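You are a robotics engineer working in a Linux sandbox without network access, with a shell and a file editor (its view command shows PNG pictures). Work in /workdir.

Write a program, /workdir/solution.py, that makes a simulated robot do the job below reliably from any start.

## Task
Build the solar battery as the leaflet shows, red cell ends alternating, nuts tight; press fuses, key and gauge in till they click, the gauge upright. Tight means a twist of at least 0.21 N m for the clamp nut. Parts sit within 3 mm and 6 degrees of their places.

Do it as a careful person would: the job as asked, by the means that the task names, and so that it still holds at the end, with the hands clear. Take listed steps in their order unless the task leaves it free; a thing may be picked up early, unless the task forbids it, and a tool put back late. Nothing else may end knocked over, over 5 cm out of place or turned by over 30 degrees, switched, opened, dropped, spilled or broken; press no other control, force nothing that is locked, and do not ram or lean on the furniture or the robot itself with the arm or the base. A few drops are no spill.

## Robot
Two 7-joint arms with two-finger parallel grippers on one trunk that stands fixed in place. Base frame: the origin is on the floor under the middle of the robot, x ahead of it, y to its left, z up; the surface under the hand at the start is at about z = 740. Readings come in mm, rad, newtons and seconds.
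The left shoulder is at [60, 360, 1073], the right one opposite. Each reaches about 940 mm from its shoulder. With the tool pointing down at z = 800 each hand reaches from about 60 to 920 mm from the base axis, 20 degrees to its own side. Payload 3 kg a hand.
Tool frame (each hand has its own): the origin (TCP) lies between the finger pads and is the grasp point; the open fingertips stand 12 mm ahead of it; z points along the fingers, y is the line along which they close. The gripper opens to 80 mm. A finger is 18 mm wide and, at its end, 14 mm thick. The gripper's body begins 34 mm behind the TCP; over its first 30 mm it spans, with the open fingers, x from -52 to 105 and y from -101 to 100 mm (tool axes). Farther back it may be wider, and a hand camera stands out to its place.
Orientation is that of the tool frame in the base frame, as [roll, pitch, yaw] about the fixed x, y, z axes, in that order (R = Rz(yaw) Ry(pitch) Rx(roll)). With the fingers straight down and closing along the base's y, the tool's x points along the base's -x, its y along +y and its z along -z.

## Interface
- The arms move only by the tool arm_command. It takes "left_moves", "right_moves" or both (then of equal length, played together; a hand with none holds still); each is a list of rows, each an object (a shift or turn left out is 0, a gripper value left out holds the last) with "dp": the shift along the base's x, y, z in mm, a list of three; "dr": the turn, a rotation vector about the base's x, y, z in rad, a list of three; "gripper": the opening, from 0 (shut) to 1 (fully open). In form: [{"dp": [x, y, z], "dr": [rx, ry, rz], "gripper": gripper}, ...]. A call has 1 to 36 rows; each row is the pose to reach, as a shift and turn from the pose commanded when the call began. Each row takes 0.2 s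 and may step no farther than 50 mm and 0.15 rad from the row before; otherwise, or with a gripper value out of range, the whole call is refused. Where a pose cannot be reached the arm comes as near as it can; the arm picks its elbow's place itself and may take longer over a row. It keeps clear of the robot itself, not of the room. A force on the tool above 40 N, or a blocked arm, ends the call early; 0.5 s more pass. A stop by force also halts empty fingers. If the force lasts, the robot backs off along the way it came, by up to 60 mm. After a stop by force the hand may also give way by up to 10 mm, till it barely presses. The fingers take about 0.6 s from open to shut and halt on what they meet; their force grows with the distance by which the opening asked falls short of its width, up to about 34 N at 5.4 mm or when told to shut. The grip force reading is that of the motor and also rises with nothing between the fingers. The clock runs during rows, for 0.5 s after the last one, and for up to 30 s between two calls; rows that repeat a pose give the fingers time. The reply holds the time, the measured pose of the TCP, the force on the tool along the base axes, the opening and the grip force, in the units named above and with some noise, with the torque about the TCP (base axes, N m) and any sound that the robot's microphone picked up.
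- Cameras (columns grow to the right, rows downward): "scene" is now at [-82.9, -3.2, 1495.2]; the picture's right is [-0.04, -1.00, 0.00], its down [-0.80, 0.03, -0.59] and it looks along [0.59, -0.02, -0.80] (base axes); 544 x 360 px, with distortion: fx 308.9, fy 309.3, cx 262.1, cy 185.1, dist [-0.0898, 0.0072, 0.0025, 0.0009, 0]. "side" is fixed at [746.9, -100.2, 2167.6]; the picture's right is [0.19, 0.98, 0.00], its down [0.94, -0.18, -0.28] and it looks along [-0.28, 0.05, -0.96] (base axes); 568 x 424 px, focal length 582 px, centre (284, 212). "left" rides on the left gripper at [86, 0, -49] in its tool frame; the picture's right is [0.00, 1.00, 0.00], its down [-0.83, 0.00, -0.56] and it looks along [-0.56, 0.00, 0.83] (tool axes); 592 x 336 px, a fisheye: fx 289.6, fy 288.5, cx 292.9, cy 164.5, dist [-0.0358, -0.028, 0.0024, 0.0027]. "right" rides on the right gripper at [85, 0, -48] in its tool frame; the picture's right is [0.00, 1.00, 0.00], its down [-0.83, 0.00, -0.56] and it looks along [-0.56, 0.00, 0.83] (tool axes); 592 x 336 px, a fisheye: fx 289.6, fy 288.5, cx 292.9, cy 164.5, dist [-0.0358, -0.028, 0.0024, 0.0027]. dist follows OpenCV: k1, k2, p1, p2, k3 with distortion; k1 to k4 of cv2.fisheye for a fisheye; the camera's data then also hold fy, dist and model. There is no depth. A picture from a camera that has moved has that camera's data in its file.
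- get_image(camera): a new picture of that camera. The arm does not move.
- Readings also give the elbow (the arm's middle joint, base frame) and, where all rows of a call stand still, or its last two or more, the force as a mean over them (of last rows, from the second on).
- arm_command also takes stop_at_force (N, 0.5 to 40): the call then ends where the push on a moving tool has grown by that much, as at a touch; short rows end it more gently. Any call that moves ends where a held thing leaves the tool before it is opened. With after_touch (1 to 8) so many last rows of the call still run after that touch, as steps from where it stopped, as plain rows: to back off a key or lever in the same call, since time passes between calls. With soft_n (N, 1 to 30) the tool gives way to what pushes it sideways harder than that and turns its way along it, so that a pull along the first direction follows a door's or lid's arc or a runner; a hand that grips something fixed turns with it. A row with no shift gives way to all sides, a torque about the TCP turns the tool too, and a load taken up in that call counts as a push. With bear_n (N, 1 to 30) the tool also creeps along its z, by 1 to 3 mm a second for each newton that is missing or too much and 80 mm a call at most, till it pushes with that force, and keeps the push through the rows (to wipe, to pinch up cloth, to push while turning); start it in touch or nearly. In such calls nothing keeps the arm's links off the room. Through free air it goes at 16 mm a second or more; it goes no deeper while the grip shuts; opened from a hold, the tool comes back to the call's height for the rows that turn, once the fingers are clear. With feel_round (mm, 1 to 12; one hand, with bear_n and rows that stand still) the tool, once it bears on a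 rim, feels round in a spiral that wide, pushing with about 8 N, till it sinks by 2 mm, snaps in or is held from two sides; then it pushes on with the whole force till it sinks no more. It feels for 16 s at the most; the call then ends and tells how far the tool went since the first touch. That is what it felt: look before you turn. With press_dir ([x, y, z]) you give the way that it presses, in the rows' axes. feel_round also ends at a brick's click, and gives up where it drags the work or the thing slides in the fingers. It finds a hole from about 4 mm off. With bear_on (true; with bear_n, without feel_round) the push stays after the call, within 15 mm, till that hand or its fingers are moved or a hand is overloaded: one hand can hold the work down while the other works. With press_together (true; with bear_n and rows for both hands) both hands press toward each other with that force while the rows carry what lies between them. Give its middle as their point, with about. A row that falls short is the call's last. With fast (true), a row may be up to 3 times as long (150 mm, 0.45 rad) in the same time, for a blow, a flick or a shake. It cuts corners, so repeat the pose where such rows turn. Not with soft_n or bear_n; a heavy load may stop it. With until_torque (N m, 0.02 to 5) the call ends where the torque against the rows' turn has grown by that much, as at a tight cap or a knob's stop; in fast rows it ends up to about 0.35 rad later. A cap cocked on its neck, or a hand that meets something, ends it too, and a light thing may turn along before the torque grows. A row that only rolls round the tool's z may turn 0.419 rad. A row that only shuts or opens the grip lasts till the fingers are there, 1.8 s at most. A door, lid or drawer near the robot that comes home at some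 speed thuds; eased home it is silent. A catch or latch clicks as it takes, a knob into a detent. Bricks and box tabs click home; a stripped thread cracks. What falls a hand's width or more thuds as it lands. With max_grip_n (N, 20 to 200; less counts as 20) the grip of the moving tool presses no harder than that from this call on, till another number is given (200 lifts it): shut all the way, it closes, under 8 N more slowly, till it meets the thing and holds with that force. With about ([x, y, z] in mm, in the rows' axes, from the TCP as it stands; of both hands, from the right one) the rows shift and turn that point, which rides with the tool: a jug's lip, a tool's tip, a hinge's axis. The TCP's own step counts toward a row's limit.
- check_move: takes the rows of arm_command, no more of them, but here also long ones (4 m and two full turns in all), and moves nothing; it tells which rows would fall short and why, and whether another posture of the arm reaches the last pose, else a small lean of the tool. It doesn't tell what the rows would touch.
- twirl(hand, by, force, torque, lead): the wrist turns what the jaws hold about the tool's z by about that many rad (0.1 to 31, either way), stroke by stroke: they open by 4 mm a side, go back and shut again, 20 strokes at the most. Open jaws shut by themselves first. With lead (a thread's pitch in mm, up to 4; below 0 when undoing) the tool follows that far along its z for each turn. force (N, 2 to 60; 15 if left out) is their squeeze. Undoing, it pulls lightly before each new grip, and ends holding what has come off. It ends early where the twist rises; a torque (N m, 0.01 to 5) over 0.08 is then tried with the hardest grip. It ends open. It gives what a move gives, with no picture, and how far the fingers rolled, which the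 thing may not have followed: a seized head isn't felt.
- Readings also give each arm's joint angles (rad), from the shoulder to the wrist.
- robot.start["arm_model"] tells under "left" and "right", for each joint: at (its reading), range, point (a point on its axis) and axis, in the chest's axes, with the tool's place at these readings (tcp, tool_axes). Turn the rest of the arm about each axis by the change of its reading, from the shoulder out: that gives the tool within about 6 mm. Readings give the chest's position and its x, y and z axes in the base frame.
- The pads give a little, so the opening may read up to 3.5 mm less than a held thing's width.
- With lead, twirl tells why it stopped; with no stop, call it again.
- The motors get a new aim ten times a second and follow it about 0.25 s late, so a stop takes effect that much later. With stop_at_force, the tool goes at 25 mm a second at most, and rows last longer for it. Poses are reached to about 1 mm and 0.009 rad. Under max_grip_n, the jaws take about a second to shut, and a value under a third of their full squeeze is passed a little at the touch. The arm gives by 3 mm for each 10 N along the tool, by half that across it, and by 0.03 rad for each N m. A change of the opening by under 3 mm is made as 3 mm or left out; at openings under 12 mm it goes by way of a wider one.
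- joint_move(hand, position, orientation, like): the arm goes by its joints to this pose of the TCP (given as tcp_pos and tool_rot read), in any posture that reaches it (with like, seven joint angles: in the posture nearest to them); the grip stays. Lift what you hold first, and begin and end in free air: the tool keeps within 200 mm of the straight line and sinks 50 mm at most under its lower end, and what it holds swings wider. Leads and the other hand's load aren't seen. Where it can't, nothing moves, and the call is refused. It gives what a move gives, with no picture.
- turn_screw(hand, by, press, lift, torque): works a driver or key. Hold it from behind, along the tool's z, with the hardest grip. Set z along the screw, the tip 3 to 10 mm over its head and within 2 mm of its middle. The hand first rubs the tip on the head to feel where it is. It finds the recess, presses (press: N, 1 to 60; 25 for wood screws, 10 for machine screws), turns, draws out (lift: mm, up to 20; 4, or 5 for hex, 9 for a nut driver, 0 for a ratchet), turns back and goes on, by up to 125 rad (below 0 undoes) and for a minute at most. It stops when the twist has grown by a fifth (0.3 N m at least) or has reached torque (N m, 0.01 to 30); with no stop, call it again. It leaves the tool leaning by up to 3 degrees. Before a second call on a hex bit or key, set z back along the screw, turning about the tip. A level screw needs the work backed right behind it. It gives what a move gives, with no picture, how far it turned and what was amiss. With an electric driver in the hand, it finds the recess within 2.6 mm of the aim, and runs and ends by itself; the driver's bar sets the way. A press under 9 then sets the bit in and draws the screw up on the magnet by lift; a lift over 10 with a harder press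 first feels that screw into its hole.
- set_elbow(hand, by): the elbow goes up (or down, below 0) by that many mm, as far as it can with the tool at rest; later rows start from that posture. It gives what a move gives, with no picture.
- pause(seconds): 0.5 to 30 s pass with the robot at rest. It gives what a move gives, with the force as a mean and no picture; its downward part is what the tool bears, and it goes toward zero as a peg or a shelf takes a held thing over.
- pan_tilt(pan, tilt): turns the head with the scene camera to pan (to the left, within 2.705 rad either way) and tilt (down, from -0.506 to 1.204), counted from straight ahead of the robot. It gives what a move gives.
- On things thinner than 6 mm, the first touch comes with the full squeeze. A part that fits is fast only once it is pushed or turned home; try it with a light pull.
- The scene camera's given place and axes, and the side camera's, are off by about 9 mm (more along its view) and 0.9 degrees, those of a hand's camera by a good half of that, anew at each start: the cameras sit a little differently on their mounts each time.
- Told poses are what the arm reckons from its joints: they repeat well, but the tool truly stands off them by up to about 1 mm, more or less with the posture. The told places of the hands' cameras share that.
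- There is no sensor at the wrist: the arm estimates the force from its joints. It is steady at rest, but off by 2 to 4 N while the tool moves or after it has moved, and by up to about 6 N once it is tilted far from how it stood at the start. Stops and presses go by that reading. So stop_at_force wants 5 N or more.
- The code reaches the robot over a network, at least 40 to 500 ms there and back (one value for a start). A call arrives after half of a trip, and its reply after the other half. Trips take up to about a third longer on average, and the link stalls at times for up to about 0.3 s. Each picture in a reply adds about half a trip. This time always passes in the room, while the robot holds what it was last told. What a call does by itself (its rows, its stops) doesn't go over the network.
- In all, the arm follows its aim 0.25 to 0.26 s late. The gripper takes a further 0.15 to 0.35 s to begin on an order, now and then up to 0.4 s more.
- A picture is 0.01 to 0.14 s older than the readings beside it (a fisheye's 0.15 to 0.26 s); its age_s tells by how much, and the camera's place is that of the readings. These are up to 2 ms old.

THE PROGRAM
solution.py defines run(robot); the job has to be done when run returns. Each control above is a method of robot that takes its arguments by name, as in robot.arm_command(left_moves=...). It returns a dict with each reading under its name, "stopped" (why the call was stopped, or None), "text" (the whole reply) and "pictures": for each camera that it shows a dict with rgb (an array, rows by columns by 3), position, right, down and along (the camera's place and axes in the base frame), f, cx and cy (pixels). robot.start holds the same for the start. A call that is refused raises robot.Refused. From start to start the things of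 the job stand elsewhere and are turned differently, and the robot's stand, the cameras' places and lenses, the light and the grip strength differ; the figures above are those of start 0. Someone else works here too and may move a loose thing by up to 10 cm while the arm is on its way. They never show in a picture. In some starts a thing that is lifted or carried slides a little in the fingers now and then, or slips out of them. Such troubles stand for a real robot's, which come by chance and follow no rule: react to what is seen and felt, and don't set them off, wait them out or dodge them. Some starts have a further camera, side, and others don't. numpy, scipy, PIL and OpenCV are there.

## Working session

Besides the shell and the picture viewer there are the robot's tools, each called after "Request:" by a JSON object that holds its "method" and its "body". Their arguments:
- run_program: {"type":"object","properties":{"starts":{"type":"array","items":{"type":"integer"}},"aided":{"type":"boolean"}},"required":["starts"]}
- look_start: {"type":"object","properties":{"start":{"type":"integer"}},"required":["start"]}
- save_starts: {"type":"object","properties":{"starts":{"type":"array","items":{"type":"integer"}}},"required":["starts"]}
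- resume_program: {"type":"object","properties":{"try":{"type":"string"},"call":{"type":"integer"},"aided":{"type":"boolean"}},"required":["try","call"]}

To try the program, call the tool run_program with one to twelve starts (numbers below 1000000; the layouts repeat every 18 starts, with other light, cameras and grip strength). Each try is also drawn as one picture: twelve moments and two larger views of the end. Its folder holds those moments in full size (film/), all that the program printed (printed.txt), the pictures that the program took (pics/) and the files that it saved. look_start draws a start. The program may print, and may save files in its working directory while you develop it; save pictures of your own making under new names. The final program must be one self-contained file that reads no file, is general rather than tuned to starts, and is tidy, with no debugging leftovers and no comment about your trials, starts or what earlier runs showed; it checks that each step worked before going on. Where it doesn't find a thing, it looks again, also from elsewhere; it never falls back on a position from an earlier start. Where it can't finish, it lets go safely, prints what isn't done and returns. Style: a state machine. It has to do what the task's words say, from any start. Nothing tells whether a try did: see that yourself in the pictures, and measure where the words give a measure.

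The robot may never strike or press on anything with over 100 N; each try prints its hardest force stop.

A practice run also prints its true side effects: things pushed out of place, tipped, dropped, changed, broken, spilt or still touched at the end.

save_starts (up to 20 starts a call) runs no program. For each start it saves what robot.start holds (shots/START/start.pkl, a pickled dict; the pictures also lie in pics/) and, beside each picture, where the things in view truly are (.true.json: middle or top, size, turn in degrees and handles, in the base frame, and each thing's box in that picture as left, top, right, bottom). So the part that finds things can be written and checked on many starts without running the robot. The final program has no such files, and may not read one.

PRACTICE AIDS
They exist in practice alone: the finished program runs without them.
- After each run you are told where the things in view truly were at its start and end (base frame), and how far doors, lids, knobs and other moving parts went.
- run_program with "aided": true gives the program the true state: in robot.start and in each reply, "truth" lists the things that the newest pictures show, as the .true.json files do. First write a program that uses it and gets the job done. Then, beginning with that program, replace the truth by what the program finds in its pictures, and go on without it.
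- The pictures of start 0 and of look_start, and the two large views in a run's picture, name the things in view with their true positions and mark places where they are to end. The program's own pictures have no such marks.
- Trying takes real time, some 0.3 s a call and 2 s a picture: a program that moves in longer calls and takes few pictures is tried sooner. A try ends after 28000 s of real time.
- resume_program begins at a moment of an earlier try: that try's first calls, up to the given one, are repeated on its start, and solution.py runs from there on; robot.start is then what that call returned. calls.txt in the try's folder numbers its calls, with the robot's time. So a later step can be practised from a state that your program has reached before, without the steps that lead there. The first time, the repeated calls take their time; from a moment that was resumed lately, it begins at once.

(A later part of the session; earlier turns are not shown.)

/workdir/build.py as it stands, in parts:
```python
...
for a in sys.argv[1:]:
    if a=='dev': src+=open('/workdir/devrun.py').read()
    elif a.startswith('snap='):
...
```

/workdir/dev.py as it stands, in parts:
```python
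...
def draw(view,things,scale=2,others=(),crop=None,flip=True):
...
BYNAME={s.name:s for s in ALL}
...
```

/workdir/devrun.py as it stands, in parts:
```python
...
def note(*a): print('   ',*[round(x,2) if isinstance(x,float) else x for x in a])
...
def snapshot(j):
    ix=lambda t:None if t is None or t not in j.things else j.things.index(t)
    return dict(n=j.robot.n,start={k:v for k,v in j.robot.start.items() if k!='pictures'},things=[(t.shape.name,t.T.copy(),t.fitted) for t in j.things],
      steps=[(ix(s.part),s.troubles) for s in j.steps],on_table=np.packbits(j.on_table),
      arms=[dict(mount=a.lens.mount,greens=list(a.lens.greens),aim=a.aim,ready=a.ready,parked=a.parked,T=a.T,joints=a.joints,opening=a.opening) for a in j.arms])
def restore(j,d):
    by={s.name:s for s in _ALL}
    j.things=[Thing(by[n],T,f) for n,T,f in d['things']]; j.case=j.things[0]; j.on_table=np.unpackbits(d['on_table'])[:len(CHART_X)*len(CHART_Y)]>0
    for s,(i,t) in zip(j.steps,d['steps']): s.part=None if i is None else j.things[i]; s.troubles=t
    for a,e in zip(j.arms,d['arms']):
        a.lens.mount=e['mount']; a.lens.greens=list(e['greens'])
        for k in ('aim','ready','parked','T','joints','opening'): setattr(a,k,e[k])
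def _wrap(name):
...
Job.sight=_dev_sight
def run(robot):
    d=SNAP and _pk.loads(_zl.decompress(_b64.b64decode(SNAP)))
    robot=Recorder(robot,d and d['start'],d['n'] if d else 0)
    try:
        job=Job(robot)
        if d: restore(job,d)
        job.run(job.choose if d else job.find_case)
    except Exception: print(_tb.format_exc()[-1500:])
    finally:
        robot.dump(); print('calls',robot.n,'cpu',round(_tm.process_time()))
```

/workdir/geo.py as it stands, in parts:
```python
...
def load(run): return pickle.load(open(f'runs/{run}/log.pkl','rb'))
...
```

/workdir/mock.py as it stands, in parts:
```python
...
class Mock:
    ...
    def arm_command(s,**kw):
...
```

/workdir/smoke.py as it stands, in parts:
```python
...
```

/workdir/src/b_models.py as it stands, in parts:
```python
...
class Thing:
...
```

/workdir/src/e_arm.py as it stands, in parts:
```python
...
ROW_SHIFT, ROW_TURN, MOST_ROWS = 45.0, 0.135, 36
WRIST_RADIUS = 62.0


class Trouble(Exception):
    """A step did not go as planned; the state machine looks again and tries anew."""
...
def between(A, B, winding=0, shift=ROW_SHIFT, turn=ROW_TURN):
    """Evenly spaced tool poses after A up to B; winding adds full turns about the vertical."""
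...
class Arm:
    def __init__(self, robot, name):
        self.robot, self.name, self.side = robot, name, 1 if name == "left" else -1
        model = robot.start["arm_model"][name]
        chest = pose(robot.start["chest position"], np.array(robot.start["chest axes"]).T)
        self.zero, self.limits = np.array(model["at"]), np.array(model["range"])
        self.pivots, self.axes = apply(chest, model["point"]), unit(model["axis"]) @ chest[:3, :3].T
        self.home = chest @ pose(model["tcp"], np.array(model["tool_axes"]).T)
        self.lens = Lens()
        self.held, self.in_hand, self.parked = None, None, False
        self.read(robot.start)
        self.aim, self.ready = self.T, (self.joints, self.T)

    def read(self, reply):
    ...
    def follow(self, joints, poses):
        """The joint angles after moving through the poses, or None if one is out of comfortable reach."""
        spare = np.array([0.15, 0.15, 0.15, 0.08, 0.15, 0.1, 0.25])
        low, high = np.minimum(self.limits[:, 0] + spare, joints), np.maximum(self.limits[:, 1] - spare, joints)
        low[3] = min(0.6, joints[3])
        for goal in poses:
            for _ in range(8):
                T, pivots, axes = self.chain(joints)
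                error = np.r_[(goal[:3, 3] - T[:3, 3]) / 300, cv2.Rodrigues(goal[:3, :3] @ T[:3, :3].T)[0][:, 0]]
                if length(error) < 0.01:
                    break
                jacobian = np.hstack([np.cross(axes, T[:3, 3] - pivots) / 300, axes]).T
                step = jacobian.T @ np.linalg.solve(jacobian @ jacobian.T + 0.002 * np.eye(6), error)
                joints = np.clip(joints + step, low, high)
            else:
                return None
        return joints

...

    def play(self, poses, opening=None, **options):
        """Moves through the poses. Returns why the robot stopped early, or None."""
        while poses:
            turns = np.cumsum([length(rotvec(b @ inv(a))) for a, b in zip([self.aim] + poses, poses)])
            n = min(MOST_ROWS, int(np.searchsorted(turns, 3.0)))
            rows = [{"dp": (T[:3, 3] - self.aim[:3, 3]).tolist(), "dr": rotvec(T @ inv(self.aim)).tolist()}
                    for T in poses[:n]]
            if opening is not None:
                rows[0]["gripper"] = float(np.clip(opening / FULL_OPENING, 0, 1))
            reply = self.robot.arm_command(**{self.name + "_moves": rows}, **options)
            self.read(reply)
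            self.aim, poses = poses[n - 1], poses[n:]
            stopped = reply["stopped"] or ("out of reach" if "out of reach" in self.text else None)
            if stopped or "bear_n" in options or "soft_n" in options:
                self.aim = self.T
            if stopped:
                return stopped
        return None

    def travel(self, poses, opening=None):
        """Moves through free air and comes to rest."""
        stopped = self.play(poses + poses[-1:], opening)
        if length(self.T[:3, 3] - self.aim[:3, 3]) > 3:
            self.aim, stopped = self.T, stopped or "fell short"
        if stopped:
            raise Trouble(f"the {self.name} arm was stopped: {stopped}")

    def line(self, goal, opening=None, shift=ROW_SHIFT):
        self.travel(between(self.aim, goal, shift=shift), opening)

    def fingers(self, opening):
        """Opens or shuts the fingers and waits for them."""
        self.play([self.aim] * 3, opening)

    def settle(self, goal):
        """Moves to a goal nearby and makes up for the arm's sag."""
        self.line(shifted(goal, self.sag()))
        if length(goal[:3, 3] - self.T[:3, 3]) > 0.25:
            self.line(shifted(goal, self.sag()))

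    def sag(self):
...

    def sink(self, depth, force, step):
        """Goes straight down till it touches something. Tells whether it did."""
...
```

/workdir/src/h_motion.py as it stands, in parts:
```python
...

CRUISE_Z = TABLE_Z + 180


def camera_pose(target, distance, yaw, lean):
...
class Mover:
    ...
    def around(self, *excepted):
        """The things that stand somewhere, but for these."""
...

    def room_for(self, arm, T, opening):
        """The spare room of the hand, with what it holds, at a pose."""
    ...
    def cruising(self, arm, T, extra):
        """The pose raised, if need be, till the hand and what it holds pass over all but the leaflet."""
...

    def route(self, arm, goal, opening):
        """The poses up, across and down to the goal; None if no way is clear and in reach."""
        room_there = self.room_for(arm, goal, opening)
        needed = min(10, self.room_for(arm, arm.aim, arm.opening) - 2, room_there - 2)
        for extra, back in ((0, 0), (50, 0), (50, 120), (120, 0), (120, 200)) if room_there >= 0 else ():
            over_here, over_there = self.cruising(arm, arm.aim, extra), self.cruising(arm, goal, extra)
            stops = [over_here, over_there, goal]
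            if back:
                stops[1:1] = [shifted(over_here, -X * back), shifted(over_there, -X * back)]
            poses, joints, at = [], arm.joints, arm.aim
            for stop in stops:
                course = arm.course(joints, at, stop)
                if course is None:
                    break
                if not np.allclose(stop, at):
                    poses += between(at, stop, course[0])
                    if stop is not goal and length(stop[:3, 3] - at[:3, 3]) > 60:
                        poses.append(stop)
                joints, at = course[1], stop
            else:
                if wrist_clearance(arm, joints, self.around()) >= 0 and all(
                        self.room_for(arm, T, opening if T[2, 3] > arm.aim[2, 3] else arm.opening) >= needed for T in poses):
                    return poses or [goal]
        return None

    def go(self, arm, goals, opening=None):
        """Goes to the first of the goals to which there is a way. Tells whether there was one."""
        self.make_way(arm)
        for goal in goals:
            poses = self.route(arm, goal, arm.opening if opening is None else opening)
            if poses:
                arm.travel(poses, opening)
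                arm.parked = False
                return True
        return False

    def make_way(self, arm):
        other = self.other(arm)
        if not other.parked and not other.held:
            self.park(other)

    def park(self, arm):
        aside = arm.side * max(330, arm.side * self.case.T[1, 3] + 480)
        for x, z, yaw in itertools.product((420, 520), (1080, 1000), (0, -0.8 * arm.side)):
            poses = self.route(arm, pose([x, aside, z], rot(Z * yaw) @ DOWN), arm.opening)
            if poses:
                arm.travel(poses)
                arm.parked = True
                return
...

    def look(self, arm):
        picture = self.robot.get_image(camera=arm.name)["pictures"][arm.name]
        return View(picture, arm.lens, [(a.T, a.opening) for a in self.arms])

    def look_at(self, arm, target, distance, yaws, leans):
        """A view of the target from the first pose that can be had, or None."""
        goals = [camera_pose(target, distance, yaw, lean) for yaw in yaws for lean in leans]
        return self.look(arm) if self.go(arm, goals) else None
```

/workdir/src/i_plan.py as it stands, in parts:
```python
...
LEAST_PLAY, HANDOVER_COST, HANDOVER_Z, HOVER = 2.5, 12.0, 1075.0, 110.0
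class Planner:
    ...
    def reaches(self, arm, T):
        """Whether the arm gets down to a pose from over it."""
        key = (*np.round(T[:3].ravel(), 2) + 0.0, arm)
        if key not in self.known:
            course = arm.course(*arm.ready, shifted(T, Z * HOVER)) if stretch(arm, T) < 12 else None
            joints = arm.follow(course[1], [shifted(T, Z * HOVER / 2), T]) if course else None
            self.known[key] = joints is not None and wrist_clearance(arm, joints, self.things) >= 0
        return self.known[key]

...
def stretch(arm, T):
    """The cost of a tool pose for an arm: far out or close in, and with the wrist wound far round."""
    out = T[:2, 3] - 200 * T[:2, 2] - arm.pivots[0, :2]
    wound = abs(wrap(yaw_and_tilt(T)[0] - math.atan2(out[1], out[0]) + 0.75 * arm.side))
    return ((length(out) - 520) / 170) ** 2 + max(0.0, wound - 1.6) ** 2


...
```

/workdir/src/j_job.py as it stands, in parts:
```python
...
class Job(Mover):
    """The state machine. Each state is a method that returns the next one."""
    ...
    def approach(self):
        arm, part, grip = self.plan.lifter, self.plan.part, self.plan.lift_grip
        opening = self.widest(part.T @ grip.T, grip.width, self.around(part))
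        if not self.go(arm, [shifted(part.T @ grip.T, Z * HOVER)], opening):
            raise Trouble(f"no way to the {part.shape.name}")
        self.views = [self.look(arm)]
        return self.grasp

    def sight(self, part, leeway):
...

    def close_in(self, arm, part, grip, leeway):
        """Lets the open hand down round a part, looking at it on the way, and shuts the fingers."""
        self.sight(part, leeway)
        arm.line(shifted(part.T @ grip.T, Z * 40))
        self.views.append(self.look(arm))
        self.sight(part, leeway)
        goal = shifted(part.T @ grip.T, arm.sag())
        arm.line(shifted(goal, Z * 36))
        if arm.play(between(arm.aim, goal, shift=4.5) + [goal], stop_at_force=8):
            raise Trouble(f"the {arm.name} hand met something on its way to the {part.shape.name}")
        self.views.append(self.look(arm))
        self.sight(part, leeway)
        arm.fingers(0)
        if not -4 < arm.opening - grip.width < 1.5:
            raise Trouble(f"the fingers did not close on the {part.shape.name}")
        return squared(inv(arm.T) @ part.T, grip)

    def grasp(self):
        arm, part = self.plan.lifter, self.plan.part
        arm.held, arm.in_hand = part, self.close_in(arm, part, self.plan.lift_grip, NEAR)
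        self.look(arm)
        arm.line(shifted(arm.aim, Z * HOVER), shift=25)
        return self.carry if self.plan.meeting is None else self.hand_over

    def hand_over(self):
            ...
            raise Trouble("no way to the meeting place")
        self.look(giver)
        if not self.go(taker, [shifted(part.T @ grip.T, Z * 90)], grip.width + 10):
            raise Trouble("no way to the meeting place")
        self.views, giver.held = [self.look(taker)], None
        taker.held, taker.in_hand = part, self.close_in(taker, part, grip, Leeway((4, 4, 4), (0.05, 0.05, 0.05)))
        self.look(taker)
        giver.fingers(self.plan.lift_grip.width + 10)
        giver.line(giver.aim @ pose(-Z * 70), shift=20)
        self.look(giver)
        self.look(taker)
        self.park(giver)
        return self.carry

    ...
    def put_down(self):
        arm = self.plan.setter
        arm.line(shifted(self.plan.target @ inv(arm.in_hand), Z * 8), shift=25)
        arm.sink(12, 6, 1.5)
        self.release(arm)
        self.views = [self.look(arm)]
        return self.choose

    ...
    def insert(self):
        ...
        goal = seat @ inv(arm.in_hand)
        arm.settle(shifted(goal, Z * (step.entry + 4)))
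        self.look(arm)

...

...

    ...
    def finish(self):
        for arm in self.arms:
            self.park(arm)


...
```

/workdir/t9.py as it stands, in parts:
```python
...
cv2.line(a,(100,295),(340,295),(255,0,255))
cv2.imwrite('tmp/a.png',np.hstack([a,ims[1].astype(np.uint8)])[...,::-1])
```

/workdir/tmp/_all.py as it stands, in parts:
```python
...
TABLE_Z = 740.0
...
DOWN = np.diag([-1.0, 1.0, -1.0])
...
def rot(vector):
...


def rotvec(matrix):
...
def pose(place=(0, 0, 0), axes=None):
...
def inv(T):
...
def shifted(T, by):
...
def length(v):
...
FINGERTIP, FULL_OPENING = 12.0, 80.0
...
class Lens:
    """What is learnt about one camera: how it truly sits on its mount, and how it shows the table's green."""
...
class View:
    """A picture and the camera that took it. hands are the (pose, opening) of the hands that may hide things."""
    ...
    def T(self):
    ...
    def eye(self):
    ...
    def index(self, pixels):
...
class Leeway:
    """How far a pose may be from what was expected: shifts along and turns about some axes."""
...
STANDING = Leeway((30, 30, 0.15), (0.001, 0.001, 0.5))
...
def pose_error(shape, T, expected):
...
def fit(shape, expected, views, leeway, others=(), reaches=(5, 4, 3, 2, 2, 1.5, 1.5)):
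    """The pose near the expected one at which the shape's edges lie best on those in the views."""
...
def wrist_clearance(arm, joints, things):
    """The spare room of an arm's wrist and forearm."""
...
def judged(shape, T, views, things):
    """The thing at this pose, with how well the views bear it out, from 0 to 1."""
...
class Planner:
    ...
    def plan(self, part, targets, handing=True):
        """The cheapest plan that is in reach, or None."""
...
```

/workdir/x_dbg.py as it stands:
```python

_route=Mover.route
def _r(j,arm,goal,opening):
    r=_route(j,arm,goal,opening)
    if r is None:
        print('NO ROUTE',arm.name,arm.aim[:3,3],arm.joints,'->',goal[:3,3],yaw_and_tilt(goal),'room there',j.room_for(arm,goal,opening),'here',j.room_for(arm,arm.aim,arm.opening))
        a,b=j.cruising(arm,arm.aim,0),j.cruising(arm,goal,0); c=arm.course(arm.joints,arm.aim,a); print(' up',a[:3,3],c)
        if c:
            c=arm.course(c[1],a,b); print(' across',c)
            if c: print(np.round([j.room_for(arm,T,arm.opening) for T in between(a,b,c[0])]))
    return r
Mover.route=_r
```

```bash
cd /workdir; export OMP_NUM_THREADS=1 OPENBLAS_NUM_THREADS=1; cat > ed.py <<'E'
def sub(f,a,b):
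    f='/workdir/'+f; s=open(f).read(); assert s.count(a)==1,(f,s.count(a),a); open(f,'w').write(s.replace(a,b))
def cut(f,a,b,new):
    """replace from the start of a up to (not including) b"""
    f='/workdir/'+f; s=open(f).read(); i=s.index(a); j=s.index(b,i) if b else len(s); open(f,'w').write(s[:i]+new+s[j:])
E
python3 - <<'E'
from ed import *
cut('src/h_motion.py','    def route(','    def go(','''    def ways(self, arm, goal):
        """Lists of stops on the way to the goal, the safest first."""
        for extra in (0, 50, 120):
            over_here, over_there = self.cruising(arm, arm.aim, extra), self.cruising(arm, goal, extra)
            yield [over_here, over_there, goal]
            yield [over_here, shifted(over_here, -X * (70 + extra)), shifted(over_there, -X * (70 + extra)), over_there, goal]
            level = pose([450, (arm.aim[1, 3] + goal[1, 3]) / 2, max(1000, over_here[2, 3], over_there[2, 3])], DOWN)
            yield [over_here, level, over_there, goal]
        yield from ([over_there, goal], [over_here, goal], [level, over_there, goal], [over_here, level, goal], [level, goal])

    def route(self, arm, goal, opening):
        """The poses up, across and down to the goal; None if no way is clear and in reach."""
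        room_there = self.room_for(arm, goal, opening)
        needed = min(10, self.room_for(arm, arm.aim, arm.opening) - 2, room_there - 2)
        for stops in self.ways(arm, goal) if room_there >= 0 and stretch(arm, goal) < 20 else ():
            poses, joints, at = [], arm.joints, arm.aim
            for stop in stops:
                course = arm.course(joints, at, stop)
                if course is None:
                    break
                if not np.allclose(stop, at):
                    poses += between(at, stop, course[0])
                    if stop is not goal and length(stop[:3, 3] - at[:3, 3]) > 60:
                        poses.append(stop)
                joints, at = course[1], stop
            else:
                if wrist_clearance(arm, joints, self.around()) >= 0 and all(
                        self.room_for(arm, T, opening if T[2, 3] > arm.aim[2, 3] else arm.opening) >= needed for T in poses):
                    return poses or [goal]
        return None

''')
sub('src/i_plan.py','''            course = arm.course(*arm.ready, shifted(T, Z * HOVER)) if stretch(arm, T) < 12 else None
            joints = arm.follow(course[1], [shifted(T, Z * HOVER / 2), T]) if course else None
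''','''            rise = max(HOVER, CRUISE_Z + 30 - T[2, 3])
            course = arm.course(*arm.ready, shifted(T, Z * rise)) if stretch(arm, T) < 12 else None
            joints = arm.follow(course[1], [shifted(T, Z * rise / 2), T]) if course else None
''')
sub('src/i_plan.py',"return ((length(out) - 520) / 170) ** 2 + max(0.0, wound - 1.6) ** 2","return ((length(out) - 520) / 170) ** 2 + (max(0.0, 340 - length(out)) / 35) ** 2 + max(0.0, wound - 1.6) ** 2")
E
python3 build.py dev x_dbg.py; time python3 smoke.py 0 | cut -c1-150
```

```text
@0 red fuse at [ 585. -473.  744.] right w29 p[-11.   0.  14.] z[0.96 0.   0.3 ] > w9 p[ 0. -1. 33.] z[ 0.    0.43 -0.9 ] to [440.  98. 760.] yaw -1.6
@39 blue fuse at [ 390. -248.  744.] right w29 p[-10.   0.  12.] z[0.99 0.   0.15] > w9 p[ 0.  0. 30.] z[ 0.  0. -1.] to [440.  52. 760.] yaw -1.6 cpu
@78 pressure plate at [343.  14. 746.] left w54 p[ 0.  0. 14.] z[ 0.  0. -1.] to [640. 380. 740.] yaw 3.1 cpu 4
@95 yellow fuse at [ 638. -398.  744.] right w29 p[-11.   0.  17.] z[0.96 0.   0.3 ] > w9 p[ 0.  0. 30.] z[ 0.  0. -1.] to [440.   6. 760.] yaw -1.6 c
@135 key at [ 474. -390.  751.] right w34 p[-8.  0. 23.] z[0.95 0.   0.31] > w10 p[ 0.  0. 33.] z[ 0.  0. -1.] to [440. -46. 756.] yaw -1.6 cpu 6
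@174 gauge at [ 291. -280.  753.] left w38 p[ 0.  0. 28.] z[ 0.  0. -1.] to [ 440. -100.  758.] yaw -0.8 cpu 7
@196 insulating plate at [417. 275. 783.] right w58 p[ 0. -0. 69.] z[-0.    0.15 -0.99] to [520.  44. 745.] yaw 1.6 cpu 8
@218 insulating plate at [415. 230. 783.] left w58 p[-0.  1. 71.] z[ 0.   -0.43 -0.9 ] to [520.  -0. 745.] yaw -1.6 cpu 9
@241 insulating plate at [413. 185. 783.] left w8 p[ 0.  0. 69.] z[-0.15  0.   -0.99] to [300. -60. 740.] yaw -1.6 cpu 10
@258 insulating plate at [300. -60. 774.] left w58 p[ 0.  0. 69.] z[ 0.   -0.15 -0.99] to [520. -44. 745.] yaw -1.6 cpu 11
@279 cell at [584. 258. 798.] left w52 p[ 0. -0. 97.] z[ 0.    0.15 -0.99] to [520.  66. 745.] yaw -1.6 cpu 12
@300 cell at [318. 204. 799.] right w52 p[ 0.  0. 96.] z[ 0.  0. -1.] to [520.  22. 745.] yaw 1.6 cpu 13
@322 cell at [509. 181. 798.] left w52 p[ 0.  0. 96.] z[ 0.  0. -1.] to [520. -22. 745.] yaw -1.6 cpu 14
@344 link at [606.  -8. 749.] right w18 p[-0.  0. 18.] z[ 0.15  0.   -0.99] to [540. 260. 740.] yaw 2.4 cpu 14
@362 cell at [403. 362. 799.] right w52 p[ 0.  0. 96.] z[ 0.  0. -1.] to [520. -66. 745.] yaw 1.6 cpu 15
NO ROUTE right [540.32 259.68 829.14] [-1.93 -1.19  2.51  0.96  0.8   1.18 -1.77] -> [402.93 361.63 946.01] (2.42965498676751, array([-0.,  0.,  0.]))
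 up [540.32 259.68 933.14] (0, array([-1.92, -1.05,  2.46,  0.96,  0.75,  1.33, -1.73]))
 across (0, array([-1.75, -1.16,  2.44,  0.69,  0.64,  1.43, -1.47]))
[ 20.  20. -12. -22.]
Traceback (most recent call last):
  File "solution.py", line 1810, in run
    job.run(job.choose if d else job.find_case)
    ~~~~~~~^^^^^^^^^^^^^^^^^^^^^^^^^^^^^^^^^^^^
  File "solution.py", line 1553, in run
    state = state()
  File "solution.py", line 1604, in approach
    raise Trouble(f"no way to the {part.shape.name}")
solution.Trouble: no way to the cell

calls 362 cpu 15
start 0 calls 217 rows 1787
real	0m15.234s
user	0m14.994s
sys	0m0.213s
```

```bash
cd /workdir; export OMP_NUM_THREADS=1 OPENBLAS_NUM_THREADS=1; python3 - <<'E'
from ed import *
cut('src/h_motion.py','    def go(','    def look(','''    def go(self, arm, goals, opening=None):
        """Goes to the first of the goals to which there is a way. Tells whether there was one."""
        other = self.other(arm)
        reach = max(other.side * T[1, 3] for T in (arm.aim, goals[0]))
        if not other.held and other.side * other.T[1, 3] < min(reach + ELBOW_ROOM, FARTHEST_ASIDE) - 5:
            self.park(other, max(reach, other.side * self.case.T[1, 3] + 120))
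        for goal in goals:
            poses = self.route(arm, goal, arm.opening if opening is None else opening)
            if poses:
                arm.travel(poses, opening)
                return True
        return False

    def park(self, arm, reach):
        """Takes the arm aside, so that the other one can reach that far over to its side."""
        aside = arm.side * np.clip(reach + ELBOW_ROOM, 330, FARTHEST_ASIDE)
        for x, z, yaw in itertools.product((420, 520), (1080, 1000), (0, -0.8 * arm.side)):
            poses = self.route(arm, pose([x, aside, z], rot(Z * yaw) @ DOWN), arm.opening)
            if poses:
                return arm.travel(poses)
        raise Trouble(f"the {arm.name} arm finds no way aside")

''')
sub('src/h_motion.py',"CRUISE_Z = TABLE_Z + 180\n","CRUISE_Z = TABLE_Z + 180\nELBOW_ROOM, FARTHEST_ASIDE = 370.0, 760.0\n")
sub('src/e_arm.py',"self.held, self.in_hand, self.parked = None, None, False","self.held = self.in_hand = None")
sub('src/e_arm.py',"step = jacobian.T @ np.linalg.solve(jacobian @ jacobian.T + 0.002 * np.eye(6), error)\n","""step = np.array([0, 0, -0.1 * joints[2], 0, 0, 0, 0])
                step += jacobian.T @ np.linalg.solve(jacobian @ jacobian.T + 0.002 * np.eye(6), error - jacobian @ step)
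""")
sub('src/j_job.py',"        self.park(giver)\n","        self.park(giver, giver.side * self.case.T[1, 3] + 120)\n")
sub('src/j_job.py',"            self.park(arm)\n","            self.park(arm, 100)\n")
sub('src/i_plan.py',"""    return ((length(out) - 520) / 170) ** 2 + (max(0.0, 340 - length(out)) / 35) ** 2 + max(0.0, wound - 1.6) ** 2""",
"""    beyond = [(340 - length(out)) / 35, (-arm.side * T[1, 3] - 150) / 80, wound - 1.6]
    return ((length(out) - 520) / 170) ** 2 + np.sum(np.maximum(beyond, 0) ** 2)""")
sub('src/i_plan.py',"far out or close in, and with the wrist wound far round","far out, close in, over on the other side, or with the wrist wound far round")
sub('devrun.py',"parked=a.parked,","")
sub('devrun.py',"'parked',","")
E
python3 build.py dev x_dbg.py; time python3 smoke.py 0 | cut -c1-150 | tail -n +14; python3 build.py dev stop=1
```

```text
@343 link at [606.  -8. 749.] right w18 p[-0.  0. 18.] z[ 0.15  0.   -0.99] to [540. 260. 740.] yaw 2.4 cpu 14
@362 cell at [403. 362. 799.] right w52 p[ 0.  0. 96.] z[ 0.  0. -1.] to [520. -66. 745.] yaw 1.6 cpu 14
@384 link at [540. 260. 746.] left w14 p[ 0.  0. 17.] z[ 0.  0. -1.] to [536.  44. 852.] yaw -1.6 cpu 15
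@406 link at [283.  52. 749.] right w14 p[ 0.  0. 17.] z[ 0.  0. -1.] to [506.  -0. 852.] yaw 1.6 cpu 15
@428 link at [ 463. -185.  749.] right w14 p[-0.  0. 18.] z[ 0.   -0.15 -0.99] to [536. -44. 852.] yaw 1.6 cpu 15
@449 red terminal at [ 441. -258.  761.] right w12 p[ 0.  0. 30.] z[ 0.  0. -1.] to [506.  66. 852.] yaw 0.0 cpu 16
@470 black terminal at [ 419. -328.  761.] right w12 p[ 0.  0. 30.] z[ 0.  0. -1.] to [506. -66. 852.] yaw 0.0 cpu 16
Traceback (most recent call last):
  File "solution.py", line 1809, in run
    job.run(job.choose if d else job.find_case)
    ~~~~~~~^^^^^^^^^^^^^^^^^^^^^^^^^^^^^^^^^^^^
  File "solution.py", line 1552, in run
    state = state()
  File "solution.py", line 1600, in approach
    arm, part, grip = self.plan.lifter, self.plan.part, self.plan.lift_grip
                      ^^^^^^^^^^^^^^^^
AttributeError: 'NoneType' object has no attribute 'lifter'

calls 491 cpu 16
start 0 calls 292 rows 2283
real	0m16.518s
user	0m16.319s
sys	0m0.271s
```

Request:
{"method": "run_program", "body": {"starts": [0]}}

```text
start 0: the program ran to its end; ended at 137 s after 81 calls; force stops 0; side effects: none; picture: runs/009_start0/film.png
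truly, at the start (base frame, mm): battery cell middle [319.0, 203.0, 798.0], turned -23.0 degrees; battery cell middle [402.0, 362.0, 798.0], turned 139.0 degrees; battery cell middle [584.0, 258.0, 798.0], turned 74.0 degrees; battery cell middle [509.0, 181.0, 798.0], turned -58.0 degrees; insulating plate middle [417.0, 275.0, 782.0], turned -92.0 degrees; copper link middle [606.0, -7.0, 749.0], turned -133.0 degrees; insulating plate middle [415.0, 230.0, 782.0], turned -92.0 degrees; copper link middle [283.0, 52.0, 749.0], turned 96.0 degrees; insulating plate middle [413.0, 185.0, 782.0], turned -92.0 degrees; copper link middle [462.0, -184.0, 749.0], turned -8.0 degrees; red terminal middle [440.0, -258.0, 761.0], turned -73.0 degrees; black terminal middle [418.0, -328.0, 761.0], turned -132.0 degrees; pressure plate middle [342.0, 13.0, 746.0], turned -91.0 degrees; clamp nut middle [458.0, -466.0, 748.0], turned 126.0 degrees; clamp nut middle [684.0, -277.0, 748.0], turned -178.0 degrees; red fuse middle [583.0, -472.0, 744.0], turned 82.0 degrees
truly, at the end (base frame, mm): battery cell middle [319.0, 203.0, 798.0], turned -23.0 degrees; battery cell middle [402.0, 362.0, 798.0], turned 139.0 degrees; battery cell middle [584.0, 258.0, 798.0], turned 74.0 degrees; battery cell middle [509.0, 181.0, 798.0], turned -58.0 degrees; insulating plate middle [417.0, 275.0, 782.0], turned -92.0 degrees; copper link middle [606.0, -7.0, 749.0], turned -133.0 degrees; insulating plate middle [415.0, 230.0, 782.0], turned -92.0 degrees; copper link middle [283.0, 52.0, 749.0], turned 96.0 degrees; insulating plate middle [413.0, 185.0, 782.0], turned -92.0 degrees; copper link middle [462.0, -184.0, 749.0], turned -8.0 degrees; red terminal middle [440.0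, -258.0, 761.0], turned -73.0 degrees; black terminal middle [418.0, -328.0, 761.0], turned -132.0 degrees; pressure plate middle [342.0, 13.0, 746.0], turned -91.0 degrees; clamp nut middle [458.0, -466.0, 748.0], turned 126.0 degrees; clamp nut middle [684.0, -277.0, 748.0], turned -178.0 degrees; red fuse middle [440.0, 98.0, 777.0], turned 90.0 degrees
@42 red fuse at [ 585. -473.  744.] right w29 p[-11.   0.  14.] z[0.96 0.   0.3 ] > w9 p[ 0. -1. 33.] z[ 0.    0.43 -0.9 ] to [440.  98. 760.] yaw -1.6 cpu 20
    sight 44 [-0.45 -0.74 -0.38] [ 0.   0.1 -0.8] 0.81
    sight 46 [0.07 0.19 0.13] [0.1 0.3 0.4] 0.76
    sight 49 [-0.02  0.05  0.11] [0.1 0.2 0. ] 0.62
    sight 57 [-0.38 -0.41 -0.93] [0.5 0.6 0.5] 0.81
    sight 59 [-0.03  0.72  0.96] [ 0.1 -0.9 -0.9] 0.83
    sight 62 [ 0.58 -0.25 -1.19] [-0.3 -0.4  0.2] 0.7
      [77] arm_command: stopped in row 7 (left hand): the force on the tool changed by as much as was asked; the commanded pose now lies on the row's line, as far along as the tool got
    sunk 6.87 [-0.45 -0.29  6.87] [ 1.1 -1.   0.9]
      [78] arm_command: heard: snap
    pressed -0.43 [ 0.05 -1.19 -0.43] [-5.4  4.7 27. ]
Traceback (most recent call last):
  File "solution.py", line 1809, in run
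    job.run(job.choose if d else job.find_case)
    ~~~~~~~^^^^^^^^^^^^^^^^^^^^^^^^^^^^^^^^^^^^
  File "solution.py", line 1552, in run
    state = state()
  File "solution.py", line 1715, in insert
    self.release(arm)
    ~~~~~~~~~~~~^^^^^
  File "solution.py", line 1674, in release
    arm.line(shifted(arm.aim, Z * 75), shift=20)
    ~~~~~~~~^^^^^^^^^^^^^^^^^^^^^^^^^^^^^^^^^^^^
  File "solution.py", line 975, in line
    self.travel(between(self.aim, goal, shift=shift), opening)
    ~~~~~~~~~~~^^^^^^^^^^^^^^^^^^^^^^^^^^^^^^^^^^^^^^^^^^^^^^^
  File "solution.py", line 972, in travel
    raise Trouble(f"the {self.name} arm was stopped: {stopped}")
<run_path>.Trouble: the left arm was stopped: fell short

calls 81 cpu 21
```

```bash
cd /workdir; export OMP_NUM_THREADS=1 OPENBLAS_NUM_THREADS=1; cat > lg.py <<'E'
"""lg.py RUN from to : calls in brief"""
import sys,pickle,glob,numpy as np
np.set_printoptions(precision=2,suppress=True,linewidth=190)
d=pickle.load(open(glob.glob(f'runs/{sys.argv[1]}*/rec.pkl')[0],'rb')); L=d['log']
for n in range(int(sys.argv[2]),int(sys.argv[3])+1):
    if n-d['n0']>=len(L): break
    name,kw,r=L[n-d['n0']]
    if name=='get_image': print(n,'image',kw['camera']); continue
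    h=kw.get('hand') or ('left' if 'left_moves' in kw else 'right'); rows=kw.get(h+'_moves',[])
    print(n,name[:5],h[0],f"t{r['time_s']}",len(rows),np.array(rows[-1]['dp']) if rows else '',rows[0].get('gripper','') if rows else '',{k:v for k,v in kw.items() if 'moves' not in k and k!='hand'} or '','->',r[h+'_tcp_pos'],r[h+'_tool_rot'] if len(sys.argv)>4 else '','F',r[h+'_contact_force'],'w',r[h+'_grip_width'],r[h+'_grip_force'],(r['stopped'] or '')[:20])
E
python3 lg.py 009 43 81
```

```text
43 arm_c r t79.5 9 [ 161.99   18.05 -214.6 ] 0.5875  -> [582.3, -472.8, 865.2]  F [1.3, 0.8, 2.0] w 47.0 0.1 
44 image right
45 arm_c r t81.0 3 [ -0.43  -0.71 -70.38]   -> [581.6, -473.1, 795.0]  F [1.2, 0.6, 0.9] w 47.0 0.1 
46 image right
47 arm_c r t82.3 2 [ 0.09  0.13 -3.83]   -> [581.3, -473.2, 791.3]  F [-0.5, 0.8, 1.3] w 47.0 0.1 
48 arm_c r t84.7 9 [  0.   0. -36.]  {'stop_at_force': 8} -> [581.4, -472.7, 754.9]  F [0.1, -0.7, 1.6] w 47.0 0.0 
49 image right
50 arm_c r t86.8 3 [0. 0. 0.] 0.0  -> [581.5, -472.7, 755.1]  F [0.2, -0.9, 1.8] w 28.3 33.6 
51 image right
52 arm_c r t88.8 6 [  0.   0. 110.]   -> [581.4, -473.0, 865.5]  F [-0.3, 1.2, 0.5] w 28.3 34.2 
53 arm_c l t94.1 23 [-52.48 496.68 137.69]   -> [419.8, 489.8, 1080.0]  F [0.0, -0.8, -0.9] w 79.9 0.0 
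54 arm_c r t100.7 30 [-155.57  462.92  209.57]   -> [425.7, -10.3, 1074.8]  F [-1.8, 2.3, -0.5] w 28.3 33.8 
55 image right
56 arm_c l t104.4 14 [  10.83 -490.68  103.42] 0.2375  -> [430.8, -0.8, 1183.4]  F [-0.4, 0.4, 0.0] w 18.7 0.1 
57 image left
58 arm_c l t105.8 3 [ -0.21  -0.55 -50.95]   -> [430.5, -1.0, 1132.9]  F [1.2, 0.7, -0.5] w 18.7 0.0 
59 image left
60 arm_c l t107.1 2 [-0.15  0.41 -3.46]   -> [429.8, -0.6, 1128.9]  F [1.2, 0.7, 1.0] w 18.7 0.0 
61 arm_c l t109.5 9 [  0.   0. -36.]  {'stop_at_force': 8} -> [430.1, -1.1, 1092.3]  F [0.5, 0.2, 1.0] w 18.7 0.0 
62 image left
63 arm_c l t111.2 3 [0. 0. 0.] 0.0  -> [430.1, -1.0, 1092.5]  F [0.7, 0.2, 1.3] w 8.4 33.7 
64 image left
65 arm_c r t113.0 3 [0. 0. 0.] 0.4875  -> [425.8, -10.3, 1074.6]  F [-2.2, 2.6, -0.3] w 39.4 0.0 
66 arm_c r t114.6 5 [-24.24 -62.34 -20.65]   -> [401.6, -72.5, 1054.3]  F [-1.0, 3.6, -1.5] w 39.4 0.1 
67 image right
68 image left
69 arm_c r t121.0 27 [  18.15 -417.64   25.88]   -> [420.3, -489.8, 1080.2]  F [0.0, 1.1, 0.1] w 39.4 0.0 
70 arm_c l t124.7 15 [   9.94   98.06 -218.56]   -> [440.3, 97.4, 874.1]  F [0.5, 0.1, 0.9] w 8.4 34.2 
71 image left
72 arm_c l t126.4 4 [ -0.3    0.55 -51.74]   -> [439.8, 97.8, 822.8]  F [0.2, 0.8, 1.0] w 8.4 34.2 
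73 image left
74 arm_c l t127.7 2 [  0.45  -0.11 -13.87]   -> [439.8, 97.5, 808.6]  F [-0.7, -0.5, 0.7] w 8.4 33.9 
75 arm_c l t128.7 2 [0.45 0.19 0.33]   -> [439.9, 97.5, 808.6]  F [-0.7, -0.6, 0.5] w 8.4 33.9 
76 image left
77 arm_c l t130.9 10 [  0.   0. -19.]  {'stop_at_force': 7} -> [439.8, 97.4, 799.8]  F [1.1, -1.0, 0.9] w 8.4 33.9 stopped in row 7 (le
78 arm_c l t133.2 8 [0. 0. 0.]  {'bear_n': 28, 'press_dir': [0, 0, -1]} -> [440.3, 96.5, 792.5]  F [-5.4, 4.7, 27.0] w 8.4 33.9 
79 image left
80 arm_c l t135.7 3 [0. 0. 0.] 0.3375  -> [440.2, 96.5, 792.7]  F [0.8, -0.8, 1.0] w 27.4 0.1 
81 arm_c l t137.3 5 [ 0.  0. 75.]   -> [440.1, 97.9, 858.1]  F [-0.7, -0.2, 0.4] w 27.4 0.1 
```

```bash
cd /workdir; export OMP_NUM_THREADS=1 OPENBLAS_NUM_THREADS=1; cat >> dev.py <<'E'
class Run:
    """a recorded try: view(n) and the things as the program believed them at that call"""
    def __init__(s,name):
        s.dir=glob.glob(f'/workdir/runs/{name}*')[0]; d=pickle.load(open(s.dir+'/rec.pkl','rb')); s.log=d['log']; s.n0=d['n0']; s.snaps=d['snaps']; s.ev={e[0]:e for e in d['events']}
        s.pics={}
        for f in glob.glob(s.dir+'/pics/*.json'):
            if 'true' not in f: s.pics.setdefault(tuple(__import__('json').load(open(f))['position']),[]).append(f[:-5]+'.png')
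    def picture(s,n,cam):
        p=dict(s.log[n-s.n0][2]['pictures'][cam]); fs=s.pics[tuple(p['position'])]
        f=[f for f in fs if os.path.basename(f) in (f'{n:03d}_{cam}.png',f'{n-s.n0:03d}_{cam}.png')] or fs
        p['rgb']=np.ascontiguousarray(cv2.imread(f[0])[...,::-1]); return p
    def view(s,n):
        _,cam,th,hands,mount,greens=s.ev[n]; L=Lens(); L.mount=mount; L.greens=list(greens)
        return View(s.picture(n,cam),L,hands)
    def things(s,n): return [Thing(BYNAME[k],T) for k,T in s.ev[n][2] if k in BYNAME]
    def tool(s,n): return s.ev[n][3][s.ev[n][1]=='left'][0]
E
cat > vw.py <<'E'
"""vw.py RUN n n n ... [z=zoom] [raw] : the hand pictures with the believed things, cropped round the fingers"""
from dev import *
R=Run(sys.argv[1]); ns=[int(a) for a in sys.argv[2:] if a.isdigit()]; z=[float(a[2:]) for a in sys.argv if a.startswith('z=')]; ims=[]
for n in ns:
    v=R.view(n); sc=z[0] if z else 1
    im=draw(v,[] if 'raw' in sys.argv else R.things(n),scale=sc,flip=False)
    if z: im=im[-int(min(336,400/sc*1.0)*sc):,int(293*sc)-200:int(293*sc)+200] if 'top' not in sys.argv else im[:400,int(293*sc)-200:int(293*sc)+200]
    im=np.ascontiguousarray(im); cv2.putText(im,str(n),(4,16),0,0.55,(255,255,0),2); ims.append(im)
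c=3 if z else 2
while len(ims)%c: ims.append(ims[0]*0)
cv2.imwrite('tmp/a.png',np.vstack([np.hstack(ims[i:i+c]) for i in range(0,len(ims),c)])[...,::-1])
E
python3 vw.py 009 46 51 59 64 67 68 73 76 79 z=2
```

```text
(no output)
```

View /workdir/tmp/a.png

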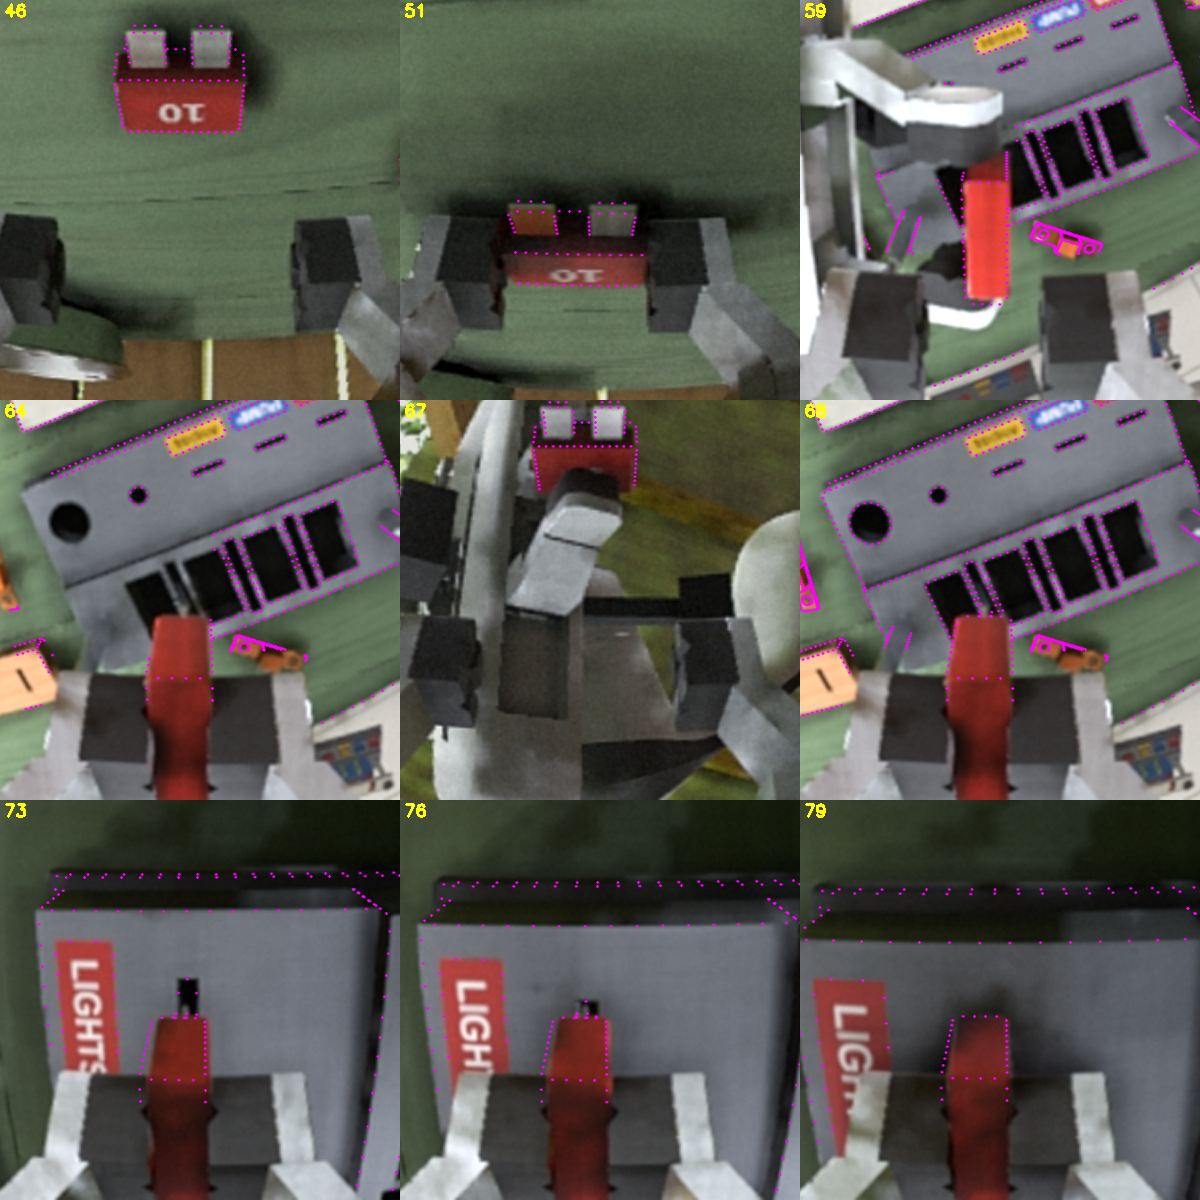

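```bash
cd /workdir; export OMP_NUM_THREADS=1 OPENBLAS_NUM_THREADS=1; python3 - <<'E'
from ed import *
cut('src/e_arm.py','    def play(',None,'''    def play(self, poses, opening=None, **options):
        """Moves through the poses. Returns why the robot stopped early, or None."""
        while poses:
            turns = np.cumsum([length(rotvec(b @ inv(a))) for a, b in zip([self.T] + poses, poses)])
            n = min(MOST_ROWS, int(np.searchsorted(turns, 3.0)))
            rows = [{"dp": (T[:3, 3] - self.T[:3, 3]).tolist(), "dr": rotvec(T @ inv(self.T)).tolist()} for T in poses[:n]]
            if opening is not None:
                rows[0]["gripper"] = float(np.clip(opening / FULL_OPENING, 0, 1))
            reply = self.robot.arm_command(**{self.name + "_moves": rows}, **options)
            self.read(reply)
            if reply["stopped"] or "out of reach" in self.text:
                return reply["stopped"] or "out of reach"
            poses = poses[n:] and between(self.T, poses[n]) + poses[n + 1:]
        return None

    def travel(self, poses, opening=None):
        """Moves through free air and comes to rest."""
        stopped = self.play(poses + poses[-1:], opening)
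        if stopped or length(self.T[:3, 3] - poses[-1][:3, 3]) > 12:
            raise Trouble(f"the {self.name} arm was stopped: {stopped or 'it fell short'}")

    def line(self, goal, opening=None, shift=ROW_SHIFT):
        self.travel(between(self.T, goal, shift=shift), opening)

    def fingers(self, opening):
        """Opens or shuts the fingers and waits for them."""
        self.play([self.T] * 3, opening)

    def touch(self, goal, force, step):
        """Goes slowly to a goal, or till it touches something. Tells whether it did."""
        return bool(self.play(between(self.T, goal, shift=step) + [goal], stop_at_force=force))

    def press(self, force, rows=6, **options):
        """Pushes straight down with a force, and eases off again. Tells whether a click was heard."""
        self.play([self.T] * rows, bear_n=force, press_dir=[0, 0, -1], **options)
        clicked = "snap" in self.text or "click" in self.text
        self.play([shifted(self.T, Z * GIVE * max(0.0, self.force[2] - 2))] * 2)
        return clicked
''')
sub('src/e_arm.py',"self.aim, self.ready = self.T, (self.joints, self.T)","self.ready = self.joints, self.T")
sub('src/e_arm.py',"WRIST_RADIUS = 62.0\n","WRIST_RADIUS, GIVE = 62.0, 0.33\n")
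s=open('src/h_motion.py').read().replace('arm.aim','arm.T'); open('src/h_motion.py','w').write(s)
s=open('src/j_job.py').read().replace('arm.aim','arm.T').replace('giver.aim','giver.T'); open('src/j_job.py','w').write(s)
sub('src/j_job.py','''        goal = shifted(part.T @ grip.T, arm.sag())
        arm.line(shifted(goal, Z * 36))
        if arm.play(between(arm.T, goal, shift=4.5) + [goal], stop_at_force=8):
''','''        goal = part.T @ grip.T
        arm.line(shifted(goal, Z * 32))
        if arm.touch(goal, 8, 4.5):
''')
sub('src/j_job.py','''        self.look(arm)
        arm.line(shifted(arm.T, Z * HOVER), shift=25)
''','''        arm.line(shifted(arm.T, Z * HOVER), shift=25)
        self.sight_in_hand(arm, self.look(arm))
''')
sub('src/j_job.py','''        self.look(taker)
        giver.fingers''','''        giver.fingers''')
sub('src/j_job.py','''        self.look(giver)
        self.look(taker)
''','''        self.sight_in_hand(taker, self.look(taker))
''')
sub('src/j_job.py','''    def grasp(self):''','''    def sight_in_hand(self, arm, view):
        part = arm.held
        part.T = fit(part.shape, part.T, [view], Leeway((0.3, 1, 0.05), (0.002, 0.002, 0.002), arm.T[:3, :3]), (), (3, 2, 1.5, 1.5))
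        arm.in_hand = inv(arm.T) @ part.T

    def grasp(self):''')
sub('src/j_job.py',"        arm.sink(12, 6, 1.5)\n","        arm.touch(shifted(arm.T, -Z * 12), 6, 1.5)\n")
cut('src/j_job.py',"        arm.settle(","        self.look(arm)\n        if step.ending ==",'''        arm.line(shifted(goal, Z * (step.entry + 4)))
        self.look(arm)

        def height():
            return arm.T[2, 3] - goal[2, 3]

        note("over", arm.T[:3, 3] - goal[:3, 3], np.degrees(rotvec(arm.T @ inv(goal))))
        arm.touch(shifted(goal, -Z * 8), 7, 2)
        note("sunk", arm.T[:3, 3] - goal[:3, 3], arm.force)
        if height() > step.entry - 3 and step.ending != "screw":
            arm.press(10, 3, feel_round=3)
            note("felt", arm.T[:3, 3] - goal[:3, 3], arm.force)
        if step.ending == "click":
            arm.press(28)
            note("pressed", arm.T[:3, 3] - goal[:3, 3], arm.force)
''')
sub('devrun.py',"aim=a.aim,","")
sub('devrun.py',"('aim',","(")
sub('devrun.py',"def run(robot):","""_sih=Job.sight_in_hand
def _dev_sih(j,arm,view):
    T=arm.in_hand; _sih(j,arm,view); e=pose_error(arm.held.shape,arm.in_hand,T)
    note('in hand',view.n,e[:3],np.degrees(e[3:]).round(1),'w',arm.opening,judged(arm.held.shape,arm.held.T,[view],()).quality)
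Job.sight_in_hand=_dev_sih
def run(robot):""")
s=open('x_dbg.py').read().replace('arm.aim','arm.T'); open('x_dbg.py','w').write(s)
E
python3 build.py dev x_dbg.py; python3 smoke.py 0 | cut -c1-150 | tail -n 14; python3 t6.py 0 | tail -5
```

```text
@467 black terminal at [ 419. -328.  761.] right w12 p[ 0.  0. 30.] z[ 0.  0. -1.] to [506. -66. 852.] yaw 0.0 cpu 18
Traceback (most recent call last):
  File "solution.py", line 1810, in run
    job.run(job.choose if d else job.find_case)
    ~~~~~~~^^^^^^^^^^^^^^^^^^^^^^^^^^^^^^^^^^^^
  File "solution.py", line 1544, in run
    state = state()
  File "solution.py", line 1592, in approach
    arm, part, grip = self.plan.lifter, self.plan.part, self.plan.lift_grip
                      ^^^^^^^^^^^^^^^^
AttributeError: 'NoneType' object has no attribute 'lifter'

calls 488 cpu 18
start 0 calls 297 rows 2344
black terminal right w12 p[ 0.  0. 30.] z[ 0.  0. -1.] x[-1.  0.  0.]  yaw 0.0 [0. 0.] 0.3 
pressure plate left w54 p[ 0.  0. 14.] z[ 0.  0. -1.] x[-0.  1.  0.]  yaw -1.6 [0. 0.] 0.1 
nut right w30 p[ 0.  0. 17.] z[ 0.  0. -1.] x[-0.5 -0.9 -0. ]  yaw 1.0 [0.  0.8] 0.1 
nut right w30 p[ 0.  0. 17.] z[ 0.  0. -1.] x[-1.  0.  0.]  yaw 0.0 [0.  0.8] 0.1 
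0  r> r> l(pressure plate) r> r> l r l l(insulating plate) l l r l r(link) r l r r r r l r r 11
```

```bash
cd /workdir; export OMP_NUM_THREADS=1 OPENBLAS_NUM_THREADS=1; python3 - <<'E'
from ed import *
sub('src/j_job.py',"""        self.views = [self.look(arm)]
        return self.choose
""","""        self.plan.part.T, self.views = self.plan.target, [self.look(arm)]
        self.sight(self.plan.part, STANDING)
        return self.choose
""")
E
python3 build.py dev x_dbg.py; python3 smoke.py 0 | cut -c1-150 | tail -n 4; python3 build.py dev snap=009:42
```

```text
@488 pressure plate at [640. 380. 746.] left w54 p[ 0.  0. 14.] z[ 0.  0. -1.] to [521.  -0. 875.] yaw -1.6 cpu 17
@511 nut at [ 460. -467.  748.] right w30 p[ 0.  0. 17.] z[ 0.  0. -1.] to [521. 110. 887.] yaw 1.0 cpu 17
calls 530 cpu 17
start 0 calls 322 rows 2548
```

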